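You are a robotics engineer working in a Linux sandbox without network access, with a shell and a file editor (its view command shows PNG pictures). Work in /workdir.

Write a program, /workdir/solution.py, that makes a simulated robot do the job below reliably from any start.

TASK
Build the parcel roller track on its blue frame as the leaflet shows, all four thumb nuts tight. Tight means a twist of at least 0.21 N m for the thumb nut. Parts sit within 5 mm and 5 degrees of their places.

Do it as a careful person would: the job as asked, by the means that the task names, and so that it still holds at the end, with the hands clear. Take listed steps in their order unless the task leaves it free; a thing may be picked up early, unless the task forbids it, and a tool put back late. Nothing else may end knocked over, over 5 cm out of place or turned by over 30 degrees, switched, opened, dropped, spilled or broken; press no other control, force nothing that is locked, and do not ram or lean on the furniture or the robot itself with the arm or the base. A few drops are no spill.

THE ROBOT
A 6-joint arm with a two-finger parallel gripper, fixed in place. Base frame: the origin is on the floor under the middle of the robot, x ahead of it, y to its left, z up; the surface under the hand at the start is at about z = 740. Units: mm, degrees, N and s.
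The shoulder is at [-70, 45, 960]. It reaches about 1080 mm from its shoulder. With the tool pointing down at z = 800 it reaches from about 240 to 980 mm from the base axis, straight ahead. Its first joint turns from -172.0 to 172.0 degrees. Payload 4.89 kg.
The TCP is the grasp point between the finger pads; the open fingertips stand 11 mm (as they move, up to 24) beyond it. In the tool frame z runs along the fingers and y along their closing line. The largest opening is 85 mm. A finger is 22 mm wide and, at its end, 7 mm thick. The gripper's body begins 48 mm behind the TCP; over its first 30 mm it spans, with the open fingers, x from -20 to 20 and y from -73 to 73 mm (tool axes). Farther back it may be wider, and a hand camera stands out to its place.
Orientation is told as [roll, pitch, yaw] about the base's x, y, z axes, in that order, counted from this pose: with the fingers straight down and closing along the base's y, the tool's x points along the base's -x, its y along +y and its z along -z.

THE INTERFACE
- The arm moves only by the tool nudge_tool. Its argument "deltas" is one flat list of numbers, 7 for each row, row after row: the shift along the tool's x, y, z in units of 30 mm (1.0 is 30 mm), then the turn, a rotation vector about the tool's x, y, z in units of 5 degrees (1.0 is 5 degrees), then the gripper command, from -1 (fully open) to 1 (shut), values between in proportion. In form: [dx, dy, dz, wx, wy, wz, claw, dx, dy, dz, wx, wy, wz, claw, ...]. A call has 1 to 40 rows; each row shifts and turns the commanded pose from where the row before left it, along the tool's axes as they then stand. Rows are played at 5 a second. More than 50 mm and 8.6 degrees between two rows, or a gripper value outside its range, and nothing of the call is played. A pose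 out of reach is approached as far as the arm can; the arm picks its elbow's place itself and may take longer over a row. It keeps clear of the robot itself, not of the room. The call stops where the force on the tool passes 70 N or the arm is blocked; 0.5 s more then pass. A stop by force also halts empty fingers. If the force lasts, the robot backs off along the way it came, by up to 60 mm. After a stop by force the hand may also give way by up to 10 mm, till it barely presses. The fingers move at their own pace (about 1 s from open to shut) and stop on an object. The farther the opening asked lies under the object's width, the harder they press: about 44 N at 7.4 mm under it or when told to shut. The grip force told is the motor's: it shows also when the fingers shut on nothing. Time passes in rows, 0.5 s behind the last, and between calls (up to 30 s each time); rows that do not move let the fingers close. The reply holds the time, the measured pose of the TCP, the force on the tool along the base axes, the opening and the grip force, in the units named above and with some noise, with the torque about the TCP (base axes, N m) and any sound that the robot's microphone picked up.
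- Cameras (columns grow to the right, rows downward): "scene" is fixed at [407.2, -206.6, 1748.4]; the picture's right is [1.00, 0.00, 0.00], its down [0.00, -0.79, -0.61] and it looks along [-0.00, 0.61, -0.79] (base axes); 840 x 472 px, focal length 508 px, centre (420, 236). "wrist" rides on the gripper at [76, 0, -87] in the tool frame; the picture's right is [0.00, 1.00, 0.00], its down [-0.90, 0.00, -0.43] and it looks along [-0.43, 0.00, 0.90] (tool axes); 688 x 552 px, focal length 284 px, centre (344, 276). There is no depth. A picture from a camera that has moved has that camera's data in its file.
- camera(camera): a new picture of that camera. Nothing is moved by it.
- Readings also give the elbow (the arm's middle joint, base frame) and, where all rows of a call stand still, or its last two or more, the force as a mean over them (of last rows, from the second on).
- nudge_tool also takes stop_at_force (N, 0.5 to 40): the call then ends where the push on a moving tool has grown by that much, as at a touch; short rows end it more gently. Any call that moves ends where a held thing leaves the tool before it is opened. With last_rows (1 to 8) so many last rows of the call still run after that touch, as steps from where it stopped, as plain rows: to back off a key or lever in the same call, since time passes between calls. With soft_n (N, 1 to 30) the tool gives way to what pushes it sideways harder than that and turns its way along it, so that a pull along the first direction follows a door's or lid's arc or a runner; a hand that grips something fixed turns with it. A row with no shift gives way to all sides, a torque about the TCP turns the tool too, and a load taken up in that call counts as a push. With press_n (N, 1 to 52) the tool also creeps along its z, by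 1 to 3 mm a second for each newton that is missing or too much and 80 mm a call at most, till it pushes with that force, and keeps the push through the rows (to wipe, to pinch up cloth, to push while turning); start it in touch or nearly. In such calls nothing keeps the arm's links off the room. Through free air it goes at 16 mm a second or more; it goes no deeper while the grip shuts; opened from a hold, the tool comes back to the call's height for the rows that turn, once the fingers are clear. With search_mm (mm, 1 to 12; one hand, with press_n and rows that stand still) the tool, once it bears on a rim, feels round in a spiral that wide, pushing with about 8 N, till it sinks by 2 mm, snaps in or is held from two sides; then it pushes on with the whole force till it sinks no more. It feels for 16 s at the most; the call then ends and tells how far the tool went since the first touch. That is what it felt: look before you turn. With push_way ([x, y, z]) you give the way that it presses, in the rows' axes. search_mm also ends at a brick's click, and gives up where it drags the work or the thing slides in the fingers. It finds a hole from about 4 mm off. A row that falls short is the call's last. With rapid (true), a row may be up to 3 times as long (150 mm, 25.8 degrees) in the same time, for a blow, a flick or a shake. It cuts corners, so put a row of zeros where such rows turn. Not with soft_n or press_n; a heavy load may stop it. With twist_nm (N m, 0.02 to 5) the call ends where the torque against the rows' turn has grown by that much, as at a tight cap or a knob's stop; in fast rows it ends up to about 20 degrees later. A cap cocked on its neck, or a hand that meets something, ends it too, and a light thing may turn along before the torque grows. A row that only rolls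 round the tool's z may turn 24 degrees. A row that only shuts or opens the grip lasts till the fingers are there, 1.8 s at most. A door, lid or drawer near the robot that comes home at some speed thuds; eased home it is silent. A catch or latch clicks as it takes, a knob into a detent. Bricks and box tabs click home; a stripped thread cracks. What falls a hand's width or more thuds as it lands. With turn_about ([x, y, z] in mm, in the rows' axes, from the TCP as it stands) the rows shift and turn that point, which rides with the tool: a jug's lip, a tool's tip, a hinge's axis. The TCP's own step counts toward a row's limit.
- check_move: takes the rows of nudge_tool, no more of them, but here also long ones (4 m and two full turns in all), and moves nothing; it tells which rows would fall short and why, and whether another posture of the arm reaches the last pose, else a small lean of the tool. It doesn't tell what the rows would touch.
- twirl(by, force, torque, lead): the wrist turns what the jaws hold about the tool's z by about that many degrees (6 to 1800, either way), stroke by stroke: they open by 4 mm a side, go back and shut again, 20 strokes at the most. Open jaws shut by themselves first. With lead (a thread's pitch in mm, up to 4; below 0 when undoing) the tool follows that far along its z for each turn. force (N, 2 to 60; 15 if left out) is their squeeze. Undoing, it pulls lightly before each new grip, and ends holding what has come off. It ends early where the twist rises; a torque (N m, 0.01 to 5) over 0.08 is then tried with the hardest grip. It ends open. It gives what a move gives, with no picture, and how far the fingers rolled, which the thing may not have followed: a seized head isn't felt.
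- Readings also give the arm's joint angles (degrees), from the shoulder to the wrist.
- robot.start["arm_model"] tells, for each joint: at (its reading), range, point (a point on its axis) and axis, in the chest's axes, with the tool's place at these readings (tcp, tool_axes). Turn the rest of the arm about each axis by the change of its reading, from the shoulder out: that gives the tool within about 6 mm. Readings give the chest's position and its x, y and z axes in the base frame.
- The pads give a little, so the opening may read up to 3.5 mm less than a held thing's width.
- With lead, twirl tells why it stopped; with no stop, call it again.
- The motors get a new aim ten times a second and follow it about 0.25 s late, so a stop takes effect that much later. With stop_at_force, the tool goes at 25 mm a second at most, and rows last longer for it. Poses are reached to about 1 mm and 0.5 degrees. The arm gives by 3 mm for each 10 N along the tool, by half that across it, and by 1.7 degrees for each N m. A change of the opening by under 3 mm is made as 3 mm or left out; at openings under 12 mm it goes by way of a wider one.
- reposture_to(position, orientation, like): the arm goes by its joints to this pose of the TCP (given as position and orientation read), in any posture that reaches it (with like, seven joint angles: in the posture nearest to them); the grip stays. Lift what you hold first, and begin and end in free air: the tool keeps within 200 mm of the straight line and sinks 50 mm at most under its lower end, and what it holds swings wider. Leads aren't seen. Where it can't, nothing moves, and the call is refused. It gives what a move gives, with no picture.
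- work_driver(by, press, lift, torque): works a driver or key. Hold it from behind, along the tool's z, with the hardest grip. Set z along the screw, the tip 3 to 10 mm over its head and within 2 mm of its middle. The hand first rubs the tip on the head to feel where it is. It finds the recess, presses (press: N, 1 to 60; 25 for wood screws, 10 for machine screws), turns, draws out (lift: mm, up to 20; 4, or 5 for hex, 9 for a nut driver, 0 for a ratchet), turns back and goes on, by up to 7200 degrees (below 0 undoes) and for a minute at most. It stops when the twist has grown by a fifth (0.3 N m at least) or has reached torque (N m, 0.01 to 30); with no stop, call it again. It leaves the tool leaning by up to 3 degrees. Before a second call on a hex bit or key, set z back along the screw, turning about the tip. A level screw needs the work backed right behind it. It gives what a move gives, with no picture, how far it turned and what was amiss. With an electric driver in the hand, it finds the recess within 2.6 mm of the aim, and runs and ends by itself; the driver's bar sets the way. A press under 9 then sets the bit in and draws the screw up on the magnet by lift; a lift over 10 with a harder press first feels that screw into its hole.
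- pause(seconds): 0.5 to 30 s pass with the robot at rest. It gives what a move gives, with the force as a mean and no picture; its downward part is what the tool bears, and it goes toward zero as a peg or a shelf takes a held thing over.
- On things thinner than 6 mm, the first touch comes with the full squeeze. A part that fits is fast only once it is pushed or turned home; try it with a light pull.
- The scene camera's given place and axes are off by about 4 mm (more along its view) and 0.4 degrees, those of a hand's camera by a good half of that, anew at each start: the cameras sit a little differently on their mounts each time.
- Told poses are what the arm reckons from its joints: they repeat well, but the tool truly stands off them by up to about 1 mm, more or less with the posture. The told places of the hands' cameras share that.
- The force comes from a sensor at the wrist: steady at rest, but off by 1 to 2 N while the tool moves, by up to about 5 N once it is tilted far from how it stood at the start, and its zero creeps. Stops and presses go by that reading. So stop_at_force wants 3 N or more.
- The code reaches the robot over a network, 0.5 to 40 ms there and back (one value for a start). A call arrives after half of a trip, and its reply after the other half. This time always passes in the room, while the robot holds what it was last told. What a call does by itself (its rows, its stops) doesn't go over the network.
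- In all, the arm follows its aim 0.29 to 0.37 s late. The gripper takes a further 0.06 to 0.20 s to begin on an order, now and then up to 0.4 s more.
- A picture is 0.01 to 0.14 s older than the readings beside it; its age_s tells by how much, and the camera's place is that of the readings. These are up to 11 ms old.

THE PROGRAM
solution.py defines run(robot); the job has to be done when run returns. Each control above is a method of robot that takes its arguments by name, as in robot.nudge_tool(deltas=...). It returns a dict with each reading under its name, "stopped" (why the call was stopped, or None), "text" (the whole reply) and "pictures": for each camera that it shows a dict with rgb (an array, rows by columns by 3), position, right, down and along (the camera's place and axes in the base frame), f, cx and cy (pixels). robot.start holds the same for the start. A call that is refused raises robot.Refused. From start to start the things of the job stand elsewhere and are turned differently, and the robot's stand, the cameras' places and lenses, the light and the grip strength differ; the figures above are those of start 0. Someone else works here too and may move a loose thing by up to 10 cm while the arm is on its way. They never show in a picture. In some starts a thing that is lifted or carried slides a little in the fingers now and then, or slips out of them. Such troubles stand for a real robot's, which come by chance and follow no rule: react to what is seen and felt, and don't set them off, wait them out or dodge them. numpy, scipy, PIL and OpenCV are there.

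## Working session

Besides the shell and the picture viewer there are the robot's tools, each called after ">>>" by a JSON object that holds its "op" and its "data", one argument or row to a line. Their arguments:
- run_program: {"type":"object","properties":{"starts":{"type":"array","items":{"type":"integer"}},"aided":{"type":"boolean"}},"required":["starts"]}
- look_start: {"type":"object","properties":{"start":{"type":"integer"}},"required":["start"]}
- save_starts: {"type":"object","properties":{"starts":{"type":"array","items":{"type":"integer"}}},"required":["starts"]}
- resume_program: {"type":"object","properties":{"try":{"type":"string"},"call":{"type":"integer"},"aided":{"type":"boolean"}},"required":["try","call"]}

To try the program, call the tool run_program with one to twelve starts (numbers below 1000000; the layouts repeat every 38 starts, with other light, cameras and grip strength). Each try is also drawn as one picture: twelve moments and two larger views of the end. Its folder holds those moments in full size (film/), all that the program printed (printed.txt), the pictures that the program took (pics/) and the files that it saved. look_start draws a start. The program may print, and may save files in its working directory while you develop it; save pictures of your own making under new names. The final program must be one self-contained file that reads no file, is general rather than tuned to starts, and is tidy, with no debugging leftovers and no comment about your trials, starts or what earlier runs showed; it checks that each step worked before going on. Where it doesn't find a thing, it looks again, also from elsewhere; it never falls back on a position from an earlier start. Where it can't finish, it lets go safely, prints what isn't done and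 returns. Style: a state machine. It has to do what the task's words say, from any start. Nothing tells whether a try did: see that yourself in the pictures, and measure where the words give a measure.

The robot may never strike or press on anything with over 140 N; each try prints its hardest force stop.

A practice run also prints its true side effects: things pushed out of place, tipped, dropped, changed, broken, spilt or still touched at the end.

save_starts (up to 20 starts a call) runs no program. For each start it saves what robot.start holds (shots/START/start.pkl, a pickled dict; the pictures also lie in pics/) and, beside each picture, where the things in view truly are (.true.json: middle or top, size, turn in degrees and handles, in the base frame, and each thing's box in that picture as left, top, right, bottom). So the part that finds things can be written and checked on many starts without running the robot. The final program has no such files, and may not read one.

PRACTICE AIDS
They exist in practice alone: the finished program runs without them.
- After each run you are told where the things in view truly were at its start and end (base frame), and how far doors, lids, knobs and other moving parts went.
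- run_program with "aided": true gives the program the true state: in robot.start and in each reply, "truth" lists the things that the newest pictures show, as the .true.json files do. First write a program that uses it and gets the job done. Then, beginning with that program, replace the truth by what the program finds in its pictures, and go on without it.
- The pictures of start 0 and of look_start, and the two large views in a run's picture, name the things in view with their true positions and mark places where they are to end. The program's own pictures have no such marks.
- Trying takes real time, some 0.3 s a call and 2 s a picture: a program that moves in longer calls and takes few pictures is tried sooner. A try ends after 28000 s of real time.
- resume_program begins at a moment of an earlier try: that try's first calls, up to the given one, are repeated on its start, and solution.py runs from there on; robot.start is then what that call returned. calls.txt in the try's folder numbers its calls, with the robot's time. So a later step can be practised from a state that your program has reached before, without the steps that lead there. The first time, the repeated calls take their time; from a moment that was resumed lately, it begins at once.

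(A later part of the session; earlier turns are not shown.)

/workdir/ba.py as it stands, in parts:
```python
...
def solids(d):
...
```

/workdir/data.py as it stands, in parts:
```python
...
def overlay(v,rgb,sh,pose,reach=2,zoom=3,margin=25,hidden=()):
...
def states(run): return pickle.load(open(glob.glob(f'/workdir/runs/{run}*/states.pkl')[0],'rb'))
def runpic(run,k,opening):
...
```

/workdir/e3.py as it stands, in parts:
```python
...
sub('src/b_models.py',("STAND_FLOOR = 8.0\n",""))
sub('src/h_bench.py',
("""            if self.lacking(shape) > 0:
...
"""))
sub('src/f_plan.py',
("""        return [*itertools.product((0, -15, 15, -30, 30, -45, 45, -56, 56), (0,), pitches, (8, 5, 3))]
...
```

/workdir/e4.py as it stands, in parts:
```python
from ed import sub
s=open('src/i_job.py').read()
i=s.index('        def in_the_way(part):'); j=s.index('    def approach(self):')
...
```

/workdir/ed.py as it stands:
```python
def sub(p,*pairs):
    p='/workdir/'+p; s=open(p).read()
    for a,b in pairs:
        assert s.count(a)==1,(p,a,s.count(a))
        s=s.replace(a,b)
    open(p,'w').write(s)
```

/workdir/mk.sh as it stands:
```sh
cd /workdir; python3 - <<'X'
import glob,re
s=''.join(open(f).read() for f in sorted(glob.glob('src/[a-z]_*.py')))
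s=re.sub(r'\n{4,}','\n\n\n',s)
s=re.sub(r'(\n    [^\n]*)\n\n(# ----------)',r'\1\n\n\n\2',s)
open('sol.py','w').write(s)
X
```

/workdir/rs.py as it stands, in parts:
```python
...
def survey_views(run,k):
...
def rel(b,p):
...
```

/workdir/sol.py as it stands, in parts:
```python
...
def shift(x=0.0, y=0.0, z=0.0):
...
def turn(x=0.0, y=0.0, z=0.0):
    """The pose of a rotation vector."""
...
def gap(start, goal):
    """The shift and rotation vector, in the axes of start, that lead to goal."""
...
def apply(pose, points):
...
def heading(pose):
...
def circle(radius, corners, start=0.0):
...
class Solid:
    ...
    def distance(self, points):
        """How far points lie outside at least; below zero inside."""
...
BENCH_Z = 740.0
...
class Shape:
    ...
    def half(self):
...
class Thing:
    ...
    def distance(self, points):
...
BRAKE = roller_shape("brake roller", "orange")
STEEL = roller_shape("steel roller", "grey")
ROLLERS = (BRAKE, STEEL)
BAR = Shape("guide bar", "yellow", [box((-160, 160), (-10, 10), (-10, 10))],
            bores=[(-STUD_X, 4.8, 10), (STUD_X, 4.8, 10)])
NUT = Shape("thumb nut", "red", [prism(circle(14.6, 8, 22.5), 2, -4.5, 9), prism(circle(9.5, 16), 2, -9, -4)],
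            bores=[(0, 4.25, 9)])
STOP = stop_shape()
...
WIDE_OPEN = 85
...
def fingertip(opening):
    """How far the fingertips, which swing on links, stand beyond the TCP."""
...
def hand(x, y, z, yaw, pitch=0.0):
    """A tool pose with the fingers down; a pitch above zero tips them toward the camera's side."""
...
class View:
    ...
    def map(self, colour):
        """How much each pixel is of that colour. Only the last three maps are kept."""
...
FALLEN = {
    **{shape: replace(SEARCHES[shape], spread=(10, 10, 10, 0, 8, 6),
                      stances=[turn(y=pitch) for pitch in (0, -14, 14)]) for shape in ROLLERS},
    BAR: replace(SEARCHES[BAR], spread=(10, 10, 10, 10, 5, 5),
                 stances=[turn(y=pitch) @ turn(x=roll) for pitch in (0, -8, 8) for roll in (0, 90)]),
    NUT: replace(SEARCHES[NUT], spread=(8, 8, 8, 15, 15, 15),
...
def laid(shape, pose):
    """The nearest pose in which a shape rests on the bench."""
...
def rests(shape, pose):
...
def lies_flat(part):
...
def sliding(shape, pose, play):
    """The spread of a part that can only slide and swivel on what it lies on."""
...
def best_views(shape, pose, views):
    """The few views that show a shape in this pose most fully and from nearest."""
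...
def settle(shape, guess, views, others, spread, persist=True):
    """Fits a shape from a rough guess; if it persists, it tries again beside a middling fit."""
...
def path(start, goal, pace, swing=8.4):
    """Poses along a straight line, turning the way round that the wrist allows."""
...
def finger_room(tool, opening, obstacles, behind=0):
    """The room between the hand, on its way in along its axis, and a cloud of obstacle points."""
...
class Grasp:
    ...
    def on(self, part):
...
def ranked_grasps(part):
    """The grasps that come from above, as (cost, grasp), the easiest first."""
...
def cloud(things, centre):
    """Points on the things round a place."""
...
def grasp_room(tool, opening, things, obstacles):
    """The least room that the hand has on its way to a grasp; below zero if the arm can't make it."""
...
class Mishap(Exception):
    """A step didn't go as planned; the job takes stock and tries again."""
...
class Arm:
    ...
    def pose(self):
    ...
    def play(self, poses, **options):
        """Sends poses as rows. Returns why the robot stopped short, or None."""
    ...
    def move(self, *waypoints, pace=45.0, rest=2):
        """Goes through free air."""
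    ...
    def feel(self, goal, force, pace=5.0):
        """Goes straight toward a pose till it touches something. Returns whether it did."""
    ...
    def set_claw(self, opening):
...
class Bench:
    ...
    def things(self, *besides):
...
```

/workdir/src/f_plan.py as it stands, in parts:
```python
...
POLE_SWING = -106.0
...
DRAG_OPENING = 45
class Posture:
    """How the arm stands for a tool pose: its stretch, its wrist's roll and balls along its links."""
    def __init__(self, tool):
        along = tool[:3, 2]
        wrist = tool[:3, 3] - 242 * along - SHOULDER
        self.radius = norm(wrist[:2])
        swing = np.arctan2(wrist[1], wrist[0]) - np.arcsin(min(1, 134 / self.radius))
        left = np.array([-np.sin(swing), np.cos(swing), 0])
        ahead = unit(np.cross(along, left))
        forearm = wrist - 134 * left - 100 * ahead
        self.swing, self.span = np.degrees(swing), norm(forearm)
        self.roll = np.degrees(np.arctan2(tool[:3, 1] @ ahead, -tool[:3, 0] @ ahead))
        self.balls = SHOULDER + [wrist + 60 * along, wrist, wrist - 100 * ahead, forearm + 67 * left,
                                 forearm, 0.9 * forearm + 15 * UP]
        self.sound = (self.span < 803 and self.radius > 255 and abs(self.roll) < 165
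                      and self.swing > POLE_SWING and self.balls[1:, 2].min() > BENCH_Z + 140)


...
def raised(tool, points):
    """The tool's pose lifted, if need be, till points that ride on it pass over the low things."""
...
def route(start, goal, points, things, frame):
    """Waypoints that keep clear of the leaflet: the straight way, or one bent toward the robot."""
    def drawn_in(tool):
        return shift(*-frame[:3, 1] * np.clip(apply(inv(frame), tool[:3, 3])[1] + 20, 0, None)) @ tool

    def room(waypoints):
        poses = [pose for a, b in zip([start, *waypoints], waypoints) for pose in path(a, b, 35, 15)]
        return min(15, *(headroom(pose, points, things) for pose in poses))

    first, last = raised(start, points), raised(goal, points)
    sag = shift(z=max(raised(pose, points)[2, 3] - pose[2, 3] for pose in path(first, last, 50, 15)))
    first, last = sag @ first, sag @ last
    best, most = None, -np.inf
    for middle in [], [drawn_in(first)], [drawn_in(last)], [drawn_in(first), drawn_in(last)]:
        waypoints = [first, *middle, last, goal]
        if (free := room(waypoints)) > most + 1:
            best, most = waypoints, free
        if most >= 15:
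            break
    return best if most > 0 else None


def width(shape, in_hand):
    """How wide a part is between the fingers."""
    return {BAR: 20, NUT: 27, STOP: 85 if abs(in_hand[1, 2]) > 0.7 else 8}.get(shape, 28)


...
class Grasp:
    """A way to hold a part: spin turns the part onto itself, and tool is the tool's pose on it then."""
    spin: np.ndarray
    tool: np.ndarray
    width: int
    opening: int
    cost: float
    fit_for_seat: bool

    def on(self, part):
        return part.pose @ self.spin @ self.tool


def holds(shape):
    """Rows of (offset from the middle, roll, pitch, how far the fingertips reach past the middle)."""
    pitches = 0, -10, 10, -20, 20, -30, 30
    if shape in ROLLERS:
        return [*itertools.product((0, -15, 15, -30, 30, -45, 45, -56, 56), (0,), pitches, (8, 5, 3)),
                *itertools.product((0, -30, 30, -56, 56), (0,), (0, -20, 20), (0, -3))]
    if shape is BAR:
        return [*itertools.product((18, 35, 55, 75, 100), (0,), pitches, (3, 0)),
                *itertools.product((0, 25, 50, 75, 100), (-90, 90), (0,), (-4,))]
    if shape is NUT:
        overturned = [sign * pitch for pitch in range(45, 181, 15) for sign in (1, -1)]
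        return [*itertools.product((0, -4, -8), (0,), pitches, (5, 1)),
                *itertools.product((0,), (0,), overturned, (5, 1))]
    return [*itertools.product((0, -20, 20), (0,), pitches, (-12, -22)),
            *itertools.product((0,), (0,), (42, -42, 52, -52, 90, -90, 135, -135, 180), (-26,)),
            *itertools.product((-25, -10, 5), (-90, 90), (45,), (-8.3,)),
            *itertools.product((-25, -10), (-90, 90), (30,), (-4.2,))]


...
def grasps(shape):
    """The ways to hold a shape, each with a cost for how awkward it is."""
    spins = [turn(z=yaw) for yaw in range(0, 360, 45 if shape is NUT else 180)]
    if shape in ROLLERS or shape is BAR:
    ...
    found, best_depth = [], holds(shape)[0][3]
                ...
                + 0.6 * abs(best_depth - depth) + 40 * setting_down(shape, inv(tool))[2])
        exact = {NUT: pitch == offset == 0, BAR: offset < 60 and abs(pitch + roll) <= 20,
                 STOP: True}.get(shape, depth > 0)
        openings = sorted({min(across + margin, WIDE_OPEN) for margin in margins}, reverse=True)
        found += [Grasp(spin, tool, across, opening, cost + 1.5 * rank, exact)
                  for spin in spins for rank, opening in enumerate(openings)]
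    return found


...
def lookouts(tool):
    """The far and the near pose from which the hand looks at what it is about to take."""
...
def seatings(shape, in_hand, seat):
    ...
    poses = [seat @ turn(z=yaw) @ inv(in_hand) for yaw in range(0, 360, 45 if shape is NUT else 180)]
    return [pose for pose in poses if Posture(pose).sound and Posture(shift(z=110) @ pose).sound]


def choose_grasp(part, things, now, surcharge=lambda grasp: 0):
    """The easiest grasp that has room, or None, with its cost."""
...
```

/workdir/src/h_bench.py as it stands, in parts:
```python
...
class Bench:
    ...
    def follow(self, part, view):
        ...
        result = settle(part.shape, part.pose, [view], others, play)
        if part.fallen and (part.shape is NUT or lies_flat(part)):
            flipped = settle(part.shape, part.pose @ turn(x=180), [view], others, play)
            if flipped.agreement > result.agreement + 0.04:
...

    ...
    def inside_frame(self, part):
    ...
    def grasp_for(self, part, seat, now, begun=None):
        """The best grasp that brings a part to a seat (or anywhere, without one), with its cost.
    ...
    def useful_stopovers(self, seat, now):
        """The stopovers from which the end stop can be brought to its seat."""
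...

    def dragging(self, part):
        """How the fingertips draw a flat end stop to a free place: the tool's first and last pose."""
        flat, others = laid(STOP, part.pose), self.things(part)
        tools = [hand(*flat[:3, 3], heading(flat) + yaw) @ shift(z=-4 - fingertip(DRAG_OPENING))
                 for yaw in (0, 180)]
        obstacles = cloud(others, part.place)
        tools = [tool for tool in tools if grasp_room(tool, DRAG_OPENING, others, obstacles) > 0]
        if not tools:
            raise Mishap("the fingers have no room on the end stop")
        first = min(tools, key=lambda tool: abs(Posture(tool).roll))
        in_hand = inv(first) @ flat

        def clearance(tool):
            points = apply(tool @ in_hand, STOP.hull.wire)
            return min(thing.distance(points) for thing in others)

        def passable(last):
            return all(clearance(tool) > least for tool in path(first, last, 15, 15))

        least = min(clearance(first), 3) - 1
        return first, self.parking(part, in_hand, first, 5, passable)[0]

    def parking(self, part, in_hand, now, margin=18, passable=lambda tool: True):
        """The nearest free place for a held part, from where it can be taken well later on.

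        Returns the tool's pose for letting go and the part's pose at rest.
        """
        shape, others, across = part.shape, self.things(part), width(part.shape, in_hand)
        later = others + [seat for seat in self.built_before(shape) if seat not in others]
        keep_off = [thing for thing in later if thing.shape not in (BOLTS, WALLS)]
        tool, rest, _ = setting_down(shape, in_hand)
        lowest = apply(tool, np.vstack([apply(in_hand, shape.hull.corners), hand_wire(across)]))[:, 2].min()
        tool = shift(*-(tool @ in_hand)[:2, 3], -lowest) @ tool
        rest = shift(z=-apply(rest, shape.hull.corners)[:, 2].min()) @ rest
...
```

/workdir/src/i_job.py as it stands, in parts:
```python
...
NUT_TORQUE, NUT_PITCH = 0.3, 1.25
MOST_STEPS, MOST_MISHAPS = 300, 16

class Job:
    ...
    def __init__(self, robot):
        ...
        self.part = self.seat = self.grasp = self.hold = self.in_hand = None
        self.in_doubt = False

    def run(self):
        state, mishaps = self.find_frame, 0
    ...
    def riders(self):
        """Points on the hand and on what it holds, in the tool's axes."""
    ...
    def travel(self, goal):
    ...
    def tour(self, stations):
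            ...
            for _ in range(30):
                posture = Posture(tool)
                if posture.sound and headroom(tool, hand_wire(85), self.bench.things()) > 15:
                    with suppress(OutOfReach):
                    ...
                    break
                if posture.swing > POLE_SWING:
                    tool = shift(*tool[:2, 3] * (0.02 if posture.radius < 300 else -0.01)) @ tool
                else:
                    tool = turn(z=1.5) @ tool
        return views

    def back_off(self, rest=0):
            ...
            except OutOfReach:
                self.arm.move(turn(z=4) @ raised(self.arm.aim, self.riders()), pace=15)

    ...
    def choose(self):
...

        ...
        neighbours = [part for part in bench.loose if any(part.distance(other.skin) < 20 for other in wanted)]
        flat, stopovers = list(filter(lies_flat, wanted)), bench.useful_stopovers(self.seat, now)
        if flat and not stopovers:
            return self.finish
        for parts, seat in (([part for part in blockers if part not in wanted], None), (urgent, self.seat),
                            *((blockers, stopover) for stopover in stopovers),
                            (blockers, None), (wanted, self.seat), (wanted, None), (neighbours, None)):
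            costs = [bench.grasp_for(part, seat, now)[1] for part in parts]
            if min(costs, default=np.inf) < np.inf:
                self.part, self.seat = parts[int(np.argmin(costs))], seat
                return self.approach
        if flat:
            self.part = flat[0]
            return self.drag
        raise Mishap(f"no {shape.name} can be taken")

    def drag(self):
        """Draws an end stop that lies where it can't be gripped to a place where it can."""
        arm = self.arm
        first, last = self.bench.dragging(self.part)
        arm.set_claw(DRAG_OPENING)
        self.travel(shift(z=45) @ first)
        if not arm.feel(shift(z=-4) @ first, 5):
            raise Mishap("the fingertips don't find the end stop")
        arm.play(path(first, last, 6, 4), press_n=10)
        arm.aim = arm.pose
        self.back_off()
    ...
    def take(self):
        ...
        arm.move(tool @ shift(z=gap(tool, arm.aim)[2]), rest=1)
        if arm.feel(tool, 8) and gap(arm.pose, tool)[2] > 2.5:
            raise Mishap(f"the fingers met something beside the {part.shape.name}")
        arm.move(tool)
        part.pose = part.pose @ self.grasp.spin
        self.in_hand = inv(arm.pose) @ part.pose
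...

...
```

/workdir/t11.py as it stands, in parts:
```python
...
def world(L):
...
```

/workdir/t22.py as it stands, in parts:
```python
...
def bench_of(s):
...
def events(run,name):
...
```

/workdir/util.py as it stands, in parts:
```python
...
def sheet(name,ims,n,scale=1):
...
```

```bash
cd /workdir; cat t22.py; cat t34.py; time python3 t11.py > t11_before.txt; cat t11_before.txt | head -90
```

```text
from data import *
from sol import *
import re
SH={s.name:s for s in (FRAME,BOLTS,WALLS,BRAKE,STEEL,BAR,NUT,STOP,STOP_STAND,CRADLE,LEAFLET)}
def bench_of(s):
    b=Bench(s['frame']); T=lambda ts:[Thing(SH[n],p) for n,p in ts]
    b.props,b.loose,b.fitted=T(s['props']),T(s['loose']),[b.seats[i] for i in s['fitted']]; return b
def events(run,name):
    L=open(glob.glob(f'/workdir/runs/{run}*/log.txt')[0]).read().split('\n'); S=states(run); out=[]
    heads=[i for i,l in enumerate(L) if l.startswith('[')]
    for (n,nm,s),i,j in zip(S,heads,heads[1:]+[len(L)]):
        if nm==name: out.append((int(re.search(r'pic(\d+)',L[i]).group(1)),s,L[i:j]))
    return out
if __name__=='__main__':
  ims=[]
  for run,shape in [('016_start76',STEEL),('016_start76',BAR),('016_start79',STEEL),('016_start88',STEEL),('016_start103',BAR),('016_start109',BAR)]:
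    for pic,s,lines in events(run,'check'):
        b=bench_of(s); seat=b.seats[s['seat']]
        if any(l.startswith('check') for l in lines) and seat.shape is shape:
            v,rgb=runpic(run,pic+1,width(shape)+6); o=b.things(b.loose[s['part']])
            f=fit(shape,seat.pose,[v],(1.5,.5,.5,0,.2,.2),(4,2,2),o); print(run,pic,lines[1],f.agreement,f.marks,gap(seat.pose,f.pose).round(2))
            ims.append(overlay(v,rgb,shape,f.pose,zoom=2,margin=40,hidden=o)); break
  sheet('s.png',pad(ims,300,900),6)
from rs import *
import sys
def show(run,pics,name='s.png',n=3):
    ims=[]
    for k in pics: ims.append(runpic(run,k,40)[1])
    sheet(name,pad(ims,688,552),n)
if __name__=='__main__':
    ims=[runpic(a.split(':')[0],int(a.split(':')[1]),40)[1] for a in sys.argv[1:]]
    sheet('s.png',pad(ims,688,552),min(len(ims),2 if len(ims)<5 else 3))
0 n14 swings -2..82
     guide bar [199. -23.] cost 44.6 False off -100 tilt 0 room 10.8 swing 15
     thumb nut [ 83. -68.] cost 27.3 False off 19 tilt 30 room 2.4 swing 31
1 n14 swings -48..45
     guide bar [186.  -9.] cost 53.8 False off -108 tilt 20 room 2.6 swing -22
2 n14 swings -62..45
     guide bar [207.  -7.] cost 24.1 True off -51 tilt 10 room 1.8 swing -23
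3 n14 swings -4..81
     guide bar [208. -31.] cost 44.6 False off -100 tilt 0 room 11.7 swing 17
4 n14 swings -45..45
5 n14 swings -103..-19
     thumb nut [481. -81.] cost 2.3 False off 3 tilt 10 room 7.9 swing -103
6 n14 swings 3..78
7 n14 swings -103..-26
     thumb nut [484. -68.] cost 12.5 False off 11 tilt 30 room 12.0 swing -102
     thumb nut [439.  23.] cost 1.2 False off 3 tilt 10 room 12.0 swing -103
8 n14 swings -105..-28
     thumb nut [ 428. -162.] cost 5.8 False off 3 tilt 10 room 12.0 swing -105
     thumb nut [ 339. -199.] cost 3.0 False off 3 tilt 10 room 12.0 swing -104
9 n14 swings -91..-14
10 n14 swings -15..75
     guide bar [291. -11.] cost 6.7 True off -25 tilt 20 room 3.6 swing 12
11 n14 swings -39..43
     guide bar [209. -35.] cost 44.5 False off -100 tilt 0 room 10.9 swing -22
12 n14 swings -52..37
     brake roller [-384.  267.] cost 9.0 True off -19 tilt 19 room 12.0 swing 21
     thumb nut [148. -12.] cost 3.3 False off 4 tilt 0 room 5.1 swing -16
13 n14 swings -6..78
14 n14 swings -6..79
15 n14 swings -36..46
16 n14 swings -57..22
17 n14 swings -13..79
     thumb nut [ 68. -55.] cost 1.1 False off 3 tilt 10 room 5.1 swing 27
18 n14 swings 1..79
19 n14 swings -106..-16
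     guide bar [209. -40.] cost 8.4 True off -35 tilt 0 room 3.4 swing -85
     thumb nut [ 364. -176.] cost 6.8 False off 3 tilt 10 room 12.0 swing -106
     thumb nut [426. -97.] cost 1.3 False off 3 tilt 10 room 12.0 swing -103
20 n14 swings -10..84
21 n14 swings -106..-42
     thumb nut [419. -81.] cost 2.1 False off 3 tilt 10 room 12.0 swing -103
     thumb nut [343. 210.] cost 1.2 False off -3 tilt 10 room 12.0 swing -88
     thumb nut [340. -83.] cost 1.1 False off 3 tilt 10 room 12.0 swing -101
     thumb nut [ 472. -185.] cost 17.6 False off 11 tilt 30 room 12.0 swing -106
22 n14 swings -14..80
23 n14 swings 12..82
     steel roller [-302.  206.] cost 9.4 True off 12 tilt 27 room 12.0 swing 69
24 n14 swings 1..80
     steel roller [-301.  293.] cost 7.2 True off -4 tilt 19 room 12.0 swing 62
     thumb nut [ 116. -110.] cost 18.2 False off 4 tilt 0 room 1.1 swing 28
25 n13 swings 1..80
26 n14 swings -18..80
     guide bar [204. -14.] cost 45.7 False off -104 tilt 10 room 5.0 swing 7
27 n14 swings -91..-13
     steel roller [-309.  275.] cost 15.5 True off -25 tilt 31 room 12.0 swing -31
28 n14 swings -7..76
29 n14 swings -53..40
     thumb nut [ 88. -63.] cost 4.2 False off 7 tilt 10 room 3.6 swing -11
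30 n14 swings 2..76
31 n14 swings -32..43
32 n14 swings -9..82
33 n14 swings -41..43
     brake roller [-378.  276.] cost 14.2 False off 0 tilt 30 room 12.0 swing 26
     thumb nut [126. -62.] cost 4.0 False off 7 tilt 10 room 3.9 swing -3
34 n14 swings -40..34
     thumb nut [146. -19.] cost 3.4 False off 4 tilt 0 room 5.1 swing -17
35 n14 swings -92..-13
     thumb nut [ 13. -55.] cost 1.2 False off 3 tilt 10 room 3.8 swing -56
36 n14 swings -3..74
     thumb nut [384. 257.] cost 1.2 False off -3 tilt 10 room 12.0 swing 14
37 n14 swings -42..45
     steel roller [-353.  239.] cost 11.8 True off -34 tilt 19 room 12.0 swing 27
real	0m30.376s
user	0m58.138s
sys	0m0.780s
```

```bash
cd /workdir; cp -r src keep/src_1925; cat > p1.py <<'EOF'
from ed import sub
sub('src/f_plan.py',
("""        self.sound = (self.span < 803 and self.radius > 255 and abs(self.roll) < 165
                      and self.swing > POLE_SWING and self.balls[1:, 2].min() > BENCH_Z + 140)
""",
"""        self.sound = (175 < self.span < 803 and self.radius > 255 and abs(self.roll) < 165
                      and self.swing > POLE_SWING and self.balls[1:, 2].min() > BENCH_Z + 140)


def eased(tool):
    \"\"\"A tool pose moved a little way from the nearest limit of the arm's reach.\"\"\"
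    posture = Posture(tool)
    if posture.swing < POLE_SWING + 2:
        return turn(z=1.5) @ tool
    return shift(*tool[:2, 3] * (0.02 if posture.radius < 350 else -0.01)) @ tool
"""),
("    return best if most > 0 else None\n","    return best if most > min(0, room([start]) - 1) else None\n"),
("""    return {BAR: 20, NUT: 27, STOP: 85 if abs(in_hand[1, 2]) > 0.7 else 8}.get(shape, 28)
""","""    upright, sideways = {BAR: (20, 20), NUT: (27, 18), STOP: (8, WIDE_OPEN)}.get(shape, (28, 28))
    return sideways if abs(in_hand[1, 2]) > 0.7 and shape is not None else upright
""".replace(" and shape is not None","")),
("""    \"\"\"A way to hold a part: spin turns the part onto itself, and tool is the tool's pose on it then.\"\"\"
""","""    \"\"\"A way to hold a part: spin turns the part onto itself, and tool is the tool's pose on it then.

    The slack is how far the fingers may stay short of that pose.
    \"\"\"
"""),
("    opening: int\n    cost: float\n","    opening: int\n    slack: float\n    cost: float\n"),
("""                *itertools.product((0,), (0,), overturned, (5, 1))]
""","""                *itertools.product((0,), (0,), overturned, (5, 1)),
                *itertools.product((0,), (-90, 90), (0,), (3, -2, -5))]
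"""),
("{NUT: pitch == offset == 0,","{NUT: pitch == roll == offset == 0,"),
("""        found += [Grasp(spin, tool, across, opening, cost + 1.5 * rank, exact)
""","""        slack = max(2.5, depth + {BAR: 3, NUT: -2}.get(shape, -2))
        found += [Grasp(spin, tool, across, opening, slack, cost + 1.5 * rank, exact)
""".replace("{BAR: 3, NUT: -2}.get(shape, -2)","(3 if shape is BAR else -2)")),
("""    return [pose for pose in poses if Posture(pose).sound and Posture(shift(z=110) @ pose).sound]
""","""    return [pose for pose in poses
            if all(Posture(station).sound for station in (pose, lookouts(pose)[1], shift(z=110) @ pose))]
"""),
)
sub('src/i_job.py',
("""                posture = Posture(tool)
                if posture.sound and headroom""","""                if Posture(tool).sound and headroom"""),
("""                if posture.swing > POLE_SWING:
                    tool = shift(*tool[:2, 3] * (0.02 if posture.radius < 300 else -0.01)) @ tool
                else:
                    tool = turn(z=1.5) @ tool
""","""                tool = eased(tool)
"""),
("self.arm.move(turn(z=4) @ raised(self.arm.aim, self.riders()), pace=15)","self.arm.move(eased(eased(eased(raised(self.arm.aim, self.riders())))), pace=15)"),
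("""        if arm.feel(tool, 8) and gap(arm.pose, tool)[2] > 2.5:
            raise Mishap(f"the fingers met something beside the {part.shape.name}")
        arm.move(tool)
""","""        short = gap(arm.pose, tool)[2] if arm.feel(tool, 8) else 0
        if short > self.grasp.slack:
            raise Mishap(f"the fingers met something beside the {part.shape.name}")
        arm.move(tool @ shift(z=-max(0, short - 1)))
""".replace("short = gap(arm.pose, tool)[2] if arm.feel(tool, 8) else 0","touched = arm.feel(tool, 8)\n        short = gap(arm.pose, tool)[2] if touched else 0")),
)
EOF
python3 p1.py; sh mk.sh; python3 t11.py > t11_after.txt; diff t11_before.txt t11_after.txt; grep -A8 'approach brake' runs/041_start203/log.txt | tail -30 | cut -c1-200; grep -h 'touch=True' -B3 runs/03[16]_*/log.txt | grep -A3 '] take' | head -20
```

```text
5c5
<      guide bar [186.  -9.] cost 53.8 False off -108 tilt 20 room 2.6 swing -22
---
>      guide bar [186.  -9.] cost 58.5 False off -104 tilt 10 room 1.1 swing -19
      #118 nudge_tool {'stop_at_force': 8} rows=10 z=779.2 F=[-0.1, 0.0, -0.5] T=[0.0, -0.03, 0.02] w=38.0 
      feel touch=False left=0.7 before [-0.11 -0.1  -0.52 -0.12  0.02  0.04] after [ 0.17  0.43 -0.66 -0.15  0.13  0.05]
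[206s #120 pic41 cpu42] lift brake roller [-364. -172.   23.]
      #121 nudge_tool {'stop_at_force': 20} rows=8 z=814.6 F=[-0.4, -0.6, -3.0] T=[0.08, -0.06, 0.0] w=27.5 
      feel touch=False left=0.9 before [ 0.08  0.29 -0.61 -0.22  0.12  0.04] after [ 0.23  0.42 -0.91 -0.12  0.02  0.04]
--
[244s #147 pic53 cpu54] approach brake roller [-356. -169.   39.]
      follow brake roller True [-2.8  -0.26  0.07 -0.   -0.    0.08] agree 0.58/154
      follow brake roller True [ 6.18 -0.03 -0.2   0.01 -0.01 -0.09] agree 0.55/154
      follow brake roller True [-1.59  0.06 -0.01 -0.   -0.    0.15] agree 0.62/154
      follow brake roller False [ 0. -0.  0.  0.  0. -0.] agree 0.29/154
approach: the brake roller isn't where it was
[269s #156 pic57 cpu56] recover brake roller [-358. -168.   38.]
[270s #157 pic57 cpu56] survey brake roller [-358. -168.   38.]
[302s #179 pic68 cpu57] choose brake roller [-356. -169.   38.]
[302s #179 pic68 cpu58] approach brake roller [-356. -169.   38.]
      follow brake roller True [-0.86 -0.26  0.15  0.   -0.01  0.05] agree 0.59/154
      follow brake roller False [ 0.  0.  0.  0.  0. -0.] agree 0.46/154
approach: the brake roller isn't where it was
[311s #183 pic70 cpu59] recover brake roller [-355. -169.   39.]
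[312s #184 pic70 cpu59] survey brake roller [-355. -169.   39.]
[345s #206 pic81 cpu61] choose brake roller [-356. -169.   39.]
[345s #206 pic81 cpu62] approach brake roller [-356. -169.   39.]
      follow brake roller True [ 2.65 -0.24 -0.01 -0.   -0.    0.1 ] agree 0.61/154
      follow brake roller False [ 0.  0.  0.  0. -0.  0.] agree 0.25/154
approach: the brake roller isn't where it was
[356s #210 pic83 cpu64] recover brake roller [-358. -168.   38.]
[356s #210 pic83 cpu64] finish brake roller [-358. -168.   38.]
Not fitted: brake roller, steel roller, steel roller, steel roller, steel roller, steel roller, guide bar, guide bar, thumb nut, thumb nut, thumb nut, thumb nut, end stop
END sim 360s real 403s cpu 64 calls 213 pics 84
```

```bash
cd /workdir; cat > t36.py <<'EOF'
from t11 import *
import sol
F,fixed,loose=world(1)
p=[p for p in loose if p.shape is BAR and abs(apply(inv(F),p.place)[0]-186)<3][0]; o=[o for o in fixed+loose if o is not p]; ob=cloud(o,p.place)
for c,g in ranked_grasps(p):
    t=g.on(p); r=finger_room(t,g.opening,ob,60)
    if r>0.3 and c<60:
        st=t, shift(z=35) @ t, *lookouts(t), shift(z=25) @ lookouts(t)[0]
        print(f'{c:.1f} off{g.tool[0,3]:.0f} open{g.opening} room{r:.1f}',[f'{Posture(s).span:.0f}/{Posture(s).radius:.0f}/{Posture(s).roll:.0f}' for s in st], all(Posture(s).sound for s in st))
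EOF
python3 t36.py
cat > t37.py <<'EOF'
from rs import *
run='041_start203'
for pic,s,lines in events(run,'approach')[-3:]:
    b=bench_of(s); p=b.loose[s['part']]; print(rel(b,p.pose), rests(p.shape,p.pose))
    for k in range(1,len([l for l in lines if 'follow' in l])+1):
        v,rgb=runpic(run,pic+k,85 if k%2 else 38); o=b.things(p)
        r=settle(p.shape,p.pose,[v],o,sliding(p.shape,p.pose,8)); r2=settle(p.shape,p.pose,[v],o,FALLEN[p.shape].spread)
        print(pic+k,f'{r.agreement:.2f} {r.share:.2f}',rel(b,r.pose),'|',f'{r2.agreement:.2f} {r2.share:.2f}',rel(b,r2.pose))
sheet('s.png',pad([overlay(v,rgb,p.shape,r.pose,zoom=2,margin=60),overlay(v,rgb,p.shape,r2.pose,zoom=2,margin=60)],700,700),2)
EOF
python3 t37.py
```

```text
44.4 off-100 open32 room0.8 ['247/366/-16', '257/366/-16', '300/366/-16', '261/366/-16', '316/366/-16'] True
45.5 off-104 open32 room1.1 ['196/321/-18', '204/321/-18', '243/313/-18', '200/313/-18', '260/313/-18'] True
45.9 off-100 open26 room0.3 ['247/366/-16', '257/366/-16', '300/366/-16', '261/366/-16', '316/366/-16'] True
46.2 off-100 open32 room0.8 ['247/366/-16', '258/366/-16', '302/366/-16', '262/366/-16', '318/366/-16'] True
47.0 off-104 open26 room1.1 ['196/321/-18', '204/321/-18', '243/313/-18', '200/313/-18', '260/313/-18'] True
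47.3 off-104 open32 room1.1 ['196/320/-18', '205/320/-18', '244/312/-18', '201/312/-18', '261/312/-18'] True
47.7 off-100 open26 room0.8 ['247/366/-16', '258/366/-16', '302/366/-16', '262/366/-16', '318/366/-16'] True
48.8 off-107 open32 room0.9 ['148/277/-20', '153/277/-20', '183/261/-21', '138/261/-21', '201/261/-21'] False
48.8 off-104 open26 room1.1 ['196/320/-18', '205/320/-18', '244/312/-18', '201/312/-18', '261/312/-18'] True
50.3 off-107 open26 room0.9 ['148/277/-20', '153/277/-20', '183/261/-21', '138/261/-21', '201/261/-21'] False
50.6 off-108 open32 room2.6 ['147/276/-20', '153/276/-20', '184/260/-22', '138/260/-22', '203/260/-22'] False
52.1 off-108 open26 room2.1 ['147/276/-20', '153/276/-20', '184/260/-22', '138/260/-22', '203/260/-22'] False
55.9 off-112 open32 room3.6 ['106/234/-23', '104/234/-23', '121/212/-26', '76/212/-26', '142/212/-26'] False
57.4 off-112 open26 room3.4 ['106/234/-23', '104/234/-23', '121/212/-26', '76/212/-26', '142/212/-26'] False
[-356. -169.   39.] h174 up[-0.14  0.    0.99] False
54 0.59 0.79 [-353. -169.   39.] h174 up[-0.14  0.    0.99] | 0.95 0.97 [-355. -169.   35.] h174 up[-0.04  0.    1.  ]
55 0.56 0.74 [-359. -168.   38.] h174 up[-0.14  0.    0.99] | 0.90 0.94 [-355. -169.   36.] h174 up[-0.05  0.    1.  ]
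56 0.60 0.80 [-353. -169.   39.] h174 up[-0.14  0.    0.99] | 0.96 0.98 [-355. -169.   36.] h174 up[-0.04  0.    1.  ]
57 0.55 0.69 [-353. -169.   39.] h174 up[-0.14  0.    0.99] | 0.88 0.92 [-355. -169.   37.] h174 up[-0.05  0.    1.  ]
[-356. -169.   38.] h174 up[-0.14  0.    0.99] False
69 0.59 0.80 [-355. -169.   39.] h174 up[-0.14  0.    0.99] | 0.92 0.96 [-355. -169.   35.] h174 up[-0.03  0.    1.  ]
70 0.51 0.66 [-358. -168.   38.] h174 up[-0.14  0.    0.99] | 0.93 0.97 [-355. -169.   36.] h174 up[-0.04  0.    1.  ]
[-356. -169.   39.] h174 up[-0.14  0.    0.99] False
82 0.62 0.82 [-358. -168.   38.] h174 up[-0.14  0.    0.99] | 0.97 0.99 [-355. -169.   37.] h174 up[-0.05  0.    1.  ]
83 0.57 0.66 [-351. -169.   39.] h174 up[-0.14  0.    0.99] | 0.90 0.95 [-355. -169.   37.] h174 up[-0.05  0.    1.  ]
```

```bash
cd /workdir; cat > p2.py <<'EOF'
from ed import sub
sub('src/h_bench.py',
("""        if part.fallen and (part.shape is NUT or lies_flat(part)):
""","""        if part.fallen and result.agreement < 0.8:
            tipped = settle(part.shape, part.pose, [view], others, FALLEN[part.shape].spread)
            if tipped.agreement > result.agreement + 0.1:
                result = tipped
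        if part.fallen and (part.shape is NUT or lies_flat(part)):
"""),
)
s=open('src/h_bench.py').read()
a=s.index("    def dragging(self, part):"); b=s.index("    def parking(")
s=s[:a]+'''    def dragging(self, part):
        """How the fingertips, pressed on a part, draw it into the open: the tool's first and last pose.

        Returns None where they can't. A roller rolls, and so goes half as far as they do.
        """
        shape, others = part.shape, self.things(part)
        pose = laid(shape, part.pose) if lies_flat(part) else part.pose
        top = pose[2, 3] + (4 if shape is STOP else shape.half[1])
        opening, obstacles = drag_opening(shape), cloud(others, part.place)
        tools = [hand(*pose[:2, 3], top + fingertip(opening), heading(pose) + yaw + 90 * (shape in ROLLERS))
                 for yaw in (0, 180)]
        tools = [tool for tool in tools if grasp_room(tool, opening, others, obstacles) > 0]
        if not tools:
            return None
        first = min(tools, key=lambda tool: abs(Posture(tool).roll))
        in_hand = inv(first) @ pose

        def clearance(tool, lifted=0):
            points = apply(shift(z=lifted) @ tool @ in_hand, shape.solids[0].wire)
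            return min(thing.distance(points) for thing in others)

        def passable(last):
            return all(clearance(tool) > least for tool in path(first, last, 15, 15))

        least = min(clearance(first), 3) - 1
        if lies_flat(part):
            return first, self.parking(part, in_hand, first, 5, passable)[0]
        moves = circle(20, 2 if shape in ROLLERS else 8)
        ends = filter(passable, (first @ shift(*move) for move in moves))
        last = max([first, *ends], key=lambda tool: clearance(tool, 12))
        return (first, last) if clearance(last, 12) > clearance(first, 12) + 3 else None

'''+s[b:]
open('src/h_bench.py','w').write(s)
EOF
grep -n 'DRAG_OPENING' src/*.py; python3 - <<'EOF'
import sys; sys.path.insert(0,'/workdir')
from rs import *
S=states('041_start209')
for n,name,s in S:
    if name=='choose':
        b=bench_of(s); print(n,[(p.shape.name[:5],rel(b,p.pose)) for p in b.loose if b.inside_frame(p)], len(b.fitted))
S=states('041_start206')
for n,name,s in S[-5:]:
    if name=='choose':
        b=bench_of(s); print(n,[(p.shape.name[:5],rel(b,p.pose)) for p in b.loose if b.inside_frame(p)], len(b.fitted))
EOF
```

```text
src/f_plan.py:10:DRAG_OPENING = 45
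src/h_bench.py:145:        tools = [hand(*flat[:3, 3], heading(flat) + yaw) @ shift(z=-4 - fingertip(DRAG_OPENING))
src/h_bench.py:148:        tools = [tool for tool in tools if grasp_room(tool, DRAG_OPENING, others, obstacles) > 0]
src/i_job.py:217:        arm.set_claw(DRAG_OPENING)
27 [] 0
62 [('brake', '[-22.  62.  14.] h179 up[-0.  0.  1.]')] 0
140 [('brake', '[-22.  63.  14.] h179 up[-0.  0.  1.]')] 0
218 [('brake', '[-22.  63.  14.] h180 up[-0.  0.  1.]')] 0
509 [('thumb', '[-67.  54.  48.] h96 up[ 0.06 -0.58  0.81]')] 12
```

```bash
cd /workdir; grep 'fallen\|review' runs/041_start206/log.txt | tail; cat > t38.py <<'EOF'
from rs import *
run='041_start206'
S=states(run); k=sum(e[1]=='survey' for e in S)-1
b0,b1,V,R=survey_views(run,k)
p=[p for p in b1.loose if b1.inside_frame(p)][0]
ims=[]
for v,r in zip(V,R):
    if v in best_views(NUT,p.pose,V): ims.append(overlay(v,r,NUT,p.pose,zoom=4,margin=45))
sheet('s.png',pad(ims,520,520),4)
EOF
python3 t38.py
```

```text
      review steel roller [-4.34 -4.59  0.    0.   -0.    0.7 ] agree 0.12 0.16/426
      fallen steel roller [-187.  -16.   37.] 120 up [-0.32  0.    0.95] agree 0.91
      review guide bar [-0.35  1.3   0.   -0.    0.   -0.79] agree 0.02 0.02/963
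      fallen guide bar [144. -52.  58.] 132 up [0.05 0.05 1.  ] agree 0.95
      review thumb nut [ 0. -0.  0. -0. -0.  0.] agree 0.00 0.00/248
      fallen thumb nut [-67.  54.  48.] 95 up [ 0.06 -0.59  0.81] agree 0.81
```

View /workdir/v/s.png

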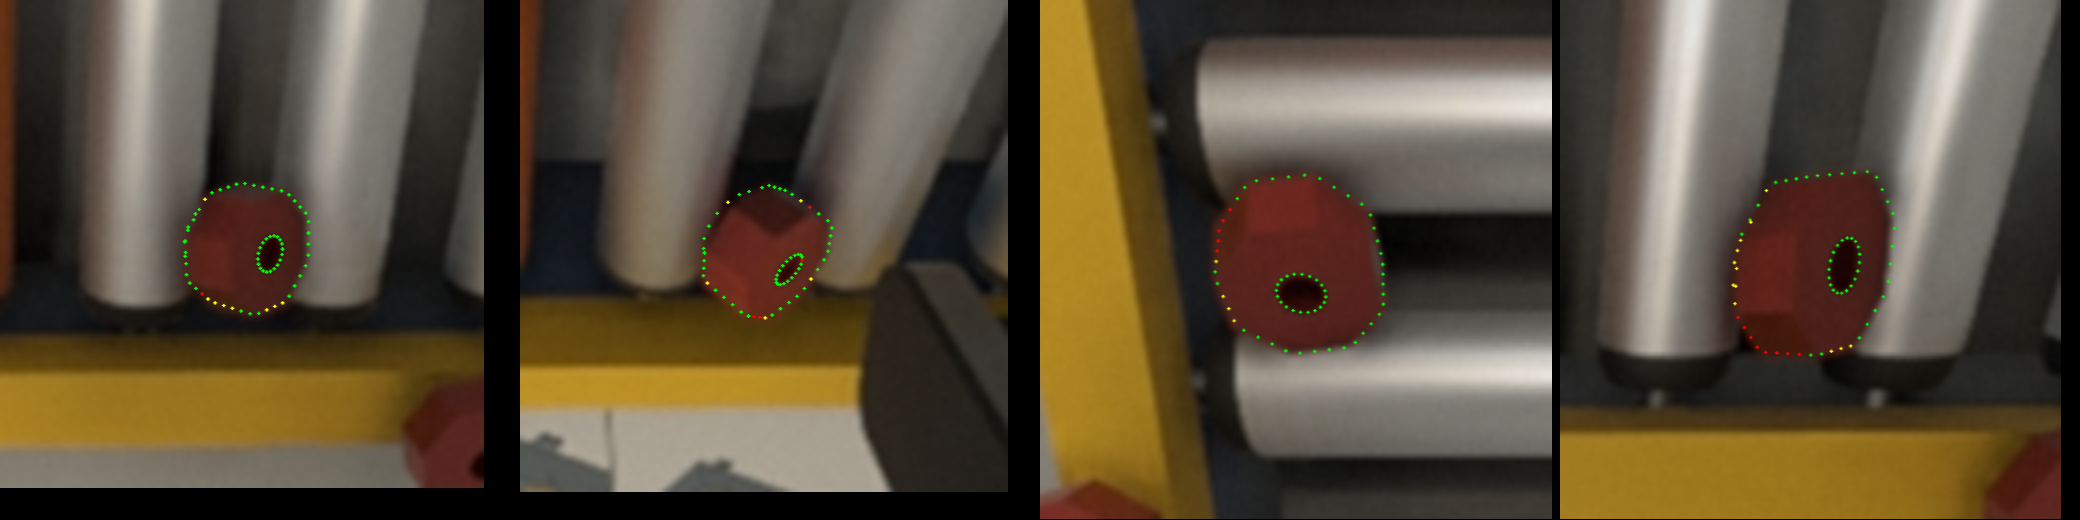

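```bash
cd /workdir; cat > p2.py <<'EOF'
from ed import sub
sub('src/h_bench.py',
("""        if part.fallen and (part.shape is NUT or lies_flat(part)):
""","""        if part.fallen and result.agreement < 0.8:
            tipped = settle(part.shape, part.pose, [view], others, FALLEN[part.shape].spread)
            if tipped.agreement > result.agreement + 0.1:
                result = tipped
        if part.fallen and (part.shape is NUT or lies_flat(part)):
"""),
)
s=open('src/h_bench.py').read()
a=s.index("    def dragging(self, part):"); b=s.index("    def parking(")
s=s[:a]+'''    def dragging(self, part):
        """How the fingertips, pressed on a fallen part, draw it into the open, or None if they can't.

        Returns the tool's first and last pose. A roller rolls, and so goes only half as far.
        """
        shape, others, flat = part.shape, self.things(part), lies_flat(part)
        pose, opening = laid(shape, part.pose) if flat else part.pose, DRAG_OPENINGS[shape]
        skin, obstacles = Thing(shape, pose).skin, cloud(others, part.place)
        top = skin[norm(skin[:, :2] - pose[:2, 3], axis=1) < 12, 2].max() + fingertip(opening)
        tools = [hand(*pose[:2, 3], top, heading(pose) + yaw) for yaw in ((0, 180) if flat else (90, 270))]
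        tools = [tool for tool in tools if grasp_room(tool, opening, others, obstacles) > 0]
        if not tools:
            return None
        first = min(tools, key=lambda tool: abs(Posture(tool).roll))
        in_hand = inv(first) @ pose

        def clearance(tool, lifted=0):
            points = apply(shift(z=lifted) @ tool @ in_hand, shape.solids[0].wire)
            return min(thing.distance(points) for thing in others)

        def passable(last):
            return all(clearance(tool) > least for tool in path(first, last, 15, 15))

        least = min(clearance(first), 3) - 1
        if flat:
            return first, self.parking(part, in_hand, first, 5, passable)[0]
        ways = circle(20, 2, heading(first)) if shape in ROLLERS else circle(20, 8, heading(self.frame))
        ends = filter(passable, (shift(*way) @ first for way in ways))
        last = max(ends, key=lambda tool: clearance(tool, 15), default=first)
        return (first, last) if clearance(last, 15) > clearance(first, 15) else None

'''+s[b:]
open('src/h_bench.py','w').write(s)
sub('src/f_plan.py',("DRAG_OPENING = 45\n","DRAG_OPENINGS = {BRAKE: 45, STEEL: 45, BAR: 45, NUT: 0, STOP: 45}\n"))
sub('src/i_job.py',
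("""        flat, stopovers = list(filter(lies_flat, wanted)), bench.useful_stopovers(self.seat, now)
        if flat and not stopovers:
            return self.finish
        for parts, seat in (([part for part in blockers if part not in wanted], None), (urgent, self.seat),
                            *((blockers, stopover) for stopover in stopovers),
                            (blockers, None), (wanted, self.seat), (wanted, None), (neighbours, None)):
            costs = [bench.grasp_for(part, seat, now)[1] for part in parts]
            if min(costs, default=np.inf) < np.inf:
                self.part, self.seat = parts[int(np.argmin(costs))], seat
                return self.approach
        if flat:
            self.part = flat[0]
            return self.drag
        raise Mishap(f"no {shape.name} can be taken")

    def drag(self):
        \"\"\"Draws an end stop that lies where it can't be gripped to a place where it can.\"\"\"
        arm = self.arm
        first, last = self.bench.dragging(self.part)
        arm.set_claw(DRAG_OPENING)
        self.travel(shift(z=45) @ first)
        if not arm.feel(shift(z=-4) @ first, 5):
            raise Mishap("the fingertips don't find the end stop")
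        arm.play(path(first, last, 6, 4), press_n=10)
""","""        stopovers = bench.useful_stopovers(self.seat, now)
        if any(map(lies_flat, wanted)) and not stopovers:
            return self.finish
        clearing = [([part for part in blockers if part not in wanted], None), (urgent, self.seat),
                    *((blockers, stopover) for stopover in stopovers), (blockers, None)]
        fetching = [(wanted, self.seat), (wanted, None), (neighbours, None)]
        for errands, wedged in (clearing, inside), (fetching, wanted):
            for parts, seat in errands:
                costs = [bench.grasp_for(part, seat, now)[1] for part in parts]
                if min(costs, default=np.inf) < np.inf:
                    self.part, self.seat = parts[int(np.argmin(costs))], seat
                    return self.approach
            for self.part in wedged:
                if self.part.fallen and self.drags < MOST_DRAGS and bench.dragging(self.part):
                    return self.drag
        raise Mishap(f"no {shape.name} can be taken")

    def drag(self):
        \"\"\"Draws a part that lies where it can't be gripped to a place where it can.\"\"\"
        arm, shape = self.arm, self.part.shape
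        self.drags += 1
        first, last = self.bench.dragging(self.part)
        arm.set_claw(DRAG_OPENINGS[shape])
        self.travel(shift(z=45) @ first)
        if not arm.feel(shift(z=-4) @ first, 5):
            raise Mishap(f"the fingertips don't find the {shape.name}")
        arm.play(path(first, last, 6 if shape is STOP else 2, 4), press_n=10 if shape is STOP else 6)
"""),
("MOST_STEPS, MOST_MISHAPS = 300, 16","MOST_STEPS, MOST_MISHAPS, MOST_DRAGS = 300, 16, 6"),
("        self.in_doubt = False\n\n    def run","        self.in_doubt, self.drags = False, 0\n\n    def run"),
)
EOF
python3 p2.py; sh mk.sh; python3 lint.py; cat > t39.py <<'EOF'
from rs import *
for run,idx in (('041_start209',1),('041_start206',-1)):
    n,name,s=[e for e in states(run) if e[1]=='choose'][idx]
    b=bench_of(s); p=[p for p in b.loose if b.inside_frame(p)][0]; now=s['arm']['aim']
    t=time.time(); d=b.dragging(p); print(run,n,rel(b,p.pose),d and [rel(b,x) for x in d],time.time()-t)
    mv=(d[1]-d[0])[:3,3]
    for f in (0.25,0.4,0.5,0.75,1):
        q=Thing(p.shape,shift(*mv*f)@p.pose); g,c=choose_grasp(q,b.things(p),now); print('  ',f,c,g and (g.opening,g.tool[:3,3].round(),np.degrees(np.arccos(-g.on(q)[2,2])).round()))
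EOF
python3 t39.py
```

```text
041_start209 62 [-22.  62.  14.] h179 up[-0.  0.  1.] ['[-22.  63.  50.] h-91 up[ 0. -0. -1.]', '[-23.  43.  50.] h-91 up[ 0. -0. -1.]'] 0.1280841827392578
   0.25 24.79103510905838 (34, array([ 0.,  0., 27.]), np.float64(30.0))
   0.4 16.156026185444397 (34, array([ 0.,  0., 27.]), np.float64(30.0))
   0.5 13.412004928550779 (34, array([ 0.,  0., 24.]), np.float64(22.0))
   0.75 2.4006999874407624 (34, array([ 0.,  0., 16.]), np.float64(8.0))
   1 0.7731207713634478 (38, array([ 0.,  0., 16.]), np.float64(8.0))
041_start206 509 [-67.  54.  48.] h96 up[ 0.06 -0.58  0.81] None 0.040651559829711914Traceback (most recent call last):
  File "/workdir/t39.py", line 6, in <module>
    mv=(d[1]-d[0])[:3,3]
        ~^^^
TypeError: 'NoneType' object is not subscriptable
```

```bash
cd /workdir; cat > t40.py <<'EOF'
from rs import *
n,name,s=[e for e in states('041_start206') if e[1]=='choose'][-1]
b=bench_of(s); p=[p for p in b.loose if b.inside_frame(p)][0]; o=b.things(p); ob=cloud(o,p.place); pose=p.pose
skin=p.skin; top=skin[norm(skin[:, :2] - pose[:2, 3], axis=1) < 12, 2].max(); print(top-740)
for yaw in (0,90,180,270):
    t=hand(*pose[:2,3],top+fingertip(0),heading(pose)+yaw); print(yaw,grasp_room(t,0,o,ob),finger_room(t,0,ob,60),finger_room(t,0,ob))
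for way in [(0,0),*circle(20,8,heading(b.frame))]:
    print(np.round(way),[[round(min(th.distance(apply(shift(*np.array(way)*f,l)@pose,NUT.solids[0].wire)) for th in o),1) for f in (.5,1)] for l in (0,15)])
EOF
python3 t40.py
```

```text
62.5606465249698
0 11.501682944176537 11.501682944176537 11.501682944176537
90 12.0 12.0 12.0
180 11.501682944176537 11.501682944176537 11.501682944176537
270 12.0 12.0 12.0
[0 0] [[np.float64(-0.2), np.float64(-0.2)], [np.float64(8.8), np.float64(8.8)]]
[  0. -20.] [[np.float64(-2.6), np.float64(-8.7)], [np.float64(9.3), np.float64(4.3)]]
[ 14. -14.] [[np.float64(-1.1), np.float64(-5.3)], [np.float64(2.8), np.float64(-3.8)]]
[20.  0.] [[np.float64(-0.1), np.float64(-8.6)], [np.float64(-0.1), np.float64(-8.4)]]
[14. 14.] [[np.float64(-5.3), np.float64(-10.5)], [np.float64(2.8), np.float64(-3.8)]]
[-0. 20.] [[np.float64(-8.4), np.float64(-11.3)], [np.float64(3.3), np.float64(2.1)]]
[-14.  14.] [[np.float64(-5.7), np.float64(-11.8)], [np.float64(4.7), np.float64(2.1)]]
[-20.  -0.] [[np.float64(-0.2), np.float64(-0.2)], [np.float64(8.8), np.float64(8.8)]]
[-14. -14.] [[np.float64(-1.1), np.float64(-5.3)], [np.float64(10.9), np.float64(7.3)]]
```

```bash
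cd /workdir; cat > p3.py <<'EOF'
from ed import sub
sub('src/h_bench.py',
("""        def clearance(tool, lifted=0):
            points = apply(shift(z=lifted) @ tool @ in_hand, shape.solids[0].wire)
""","""        def clearance(tool):
            points = apply(tool @ in_hand, shape.solids[0].wire)
"""),
("""        ways = circle(20, 2, heading(first)) if shape in ROLLERS else circle(20, 8, heading(self.frame))
        ends = filter(passable, (shift(*way) @ first for way in ways))
        last = max(ends, key=lambda tool: clearance(tool, 15), default=first)
        return (first, last) if clearance(last, 15) > clearance(first, 15) else None
""","""        rolls, ends = shape in ROLLERS, [(np.inf, None)]
        for way in circle(20, 2, heading(first)) if rolls else circle(20, 8, heading(self.frame)):
            if passable(last := shift(*way) @ first):
                moved = Thing(shape, shift(*way / (2 if rolls else 1)) @ pose)
                ends.append((choose_grasp(moved, others, first)[1], (first, last)))
        return min(ends, key=lambda end: end[0])[1]
"""))
EOF
python3 p3.py; sh mk.sh; python3 lint.py; python3 t39.py; python3 t30.py | tail -2 | cut -c1-1500
```

```text
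041_start209 62 [-22.  62.  14.] h179 up[-0.  0.  1.] ['[-22.  63.  50.] h-91 up[ 0. -0. -1.]', '[-23.  43.  50.] h-91 up[ 0. -0. -1.]'] 3.2216575145721436
   0.25 24.79103510905838 (34, array([ 0.,  0., 27.]), np.float64(30.0))
   0.4 16.156026185444397 (34, array([ 0.,  0., 27.]), np.float64(30.0))
   0.5 13.412004928550779 (34, array([ 0.,  0., 24.]), np.float64(22.0))
   0.75 2.4006999874407624 (34, array([ 0.,  0., 16.]), np.float64(8.0))
   1 0.7731207713634478 (38, array([ 0.,  0., 16.]), np.float64(8.0))
041_start206 509 [-67.  54.  48.] h96 up[ 0.06 -0.58  0.81] ['[-67.  54.  87.] h-174 up[ 0.  0. -1.]', '[-67.  34.  87.] h-174 up[ 0.  0. -1.]'] 0.48979806900024414
   0.25 11.734471010835405 (33, array([12.,  0., 22.]), np.float64(16.0))
   0.4 9.626704700280076 (39, array([12.,  0., 22.]), np.float64(16.0))
   0.5 9.347791508391271 (39, array([12.,  0., 22.]), np.float64(16.0))
   0.75 9.729091083118211 (39, array([12.,  0., 22.]), np.float64(16.0))
   1 10.258300434848799 (39, array([12.,  0., 22.]), np.float64(16.0))multiprocessing.pool.RemoteTraceback: 
"""
Traceback (most recent call last):
  File "/workdir/t30.py", line 17, in one
    try: a,z=b.dragging(p); r='d'; note+=f' ({norm(gap(a,z)[:3]):.0f},{gap(a,z)[5]:.0f},{time.time()-t:.0f}s)'
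         ^^^
TypeError: cannot unpack non-iterable NoneType object
"""

The above exception was the direct cause of the following exception:

Traceback (most recent call last):
  File "/workdir/t30.py", line 23, in <module>
    R=Pool(2).map(one,range(38)); print(' | '.join(r for r in R if 'YYYYYYYYYY' not in r)); s=''.join(r.split()[-1] for r in R); print({c:s.count(c) for c in 'Ygd-'})
TypeError: cannot unpack non-iterable NoneType object
```

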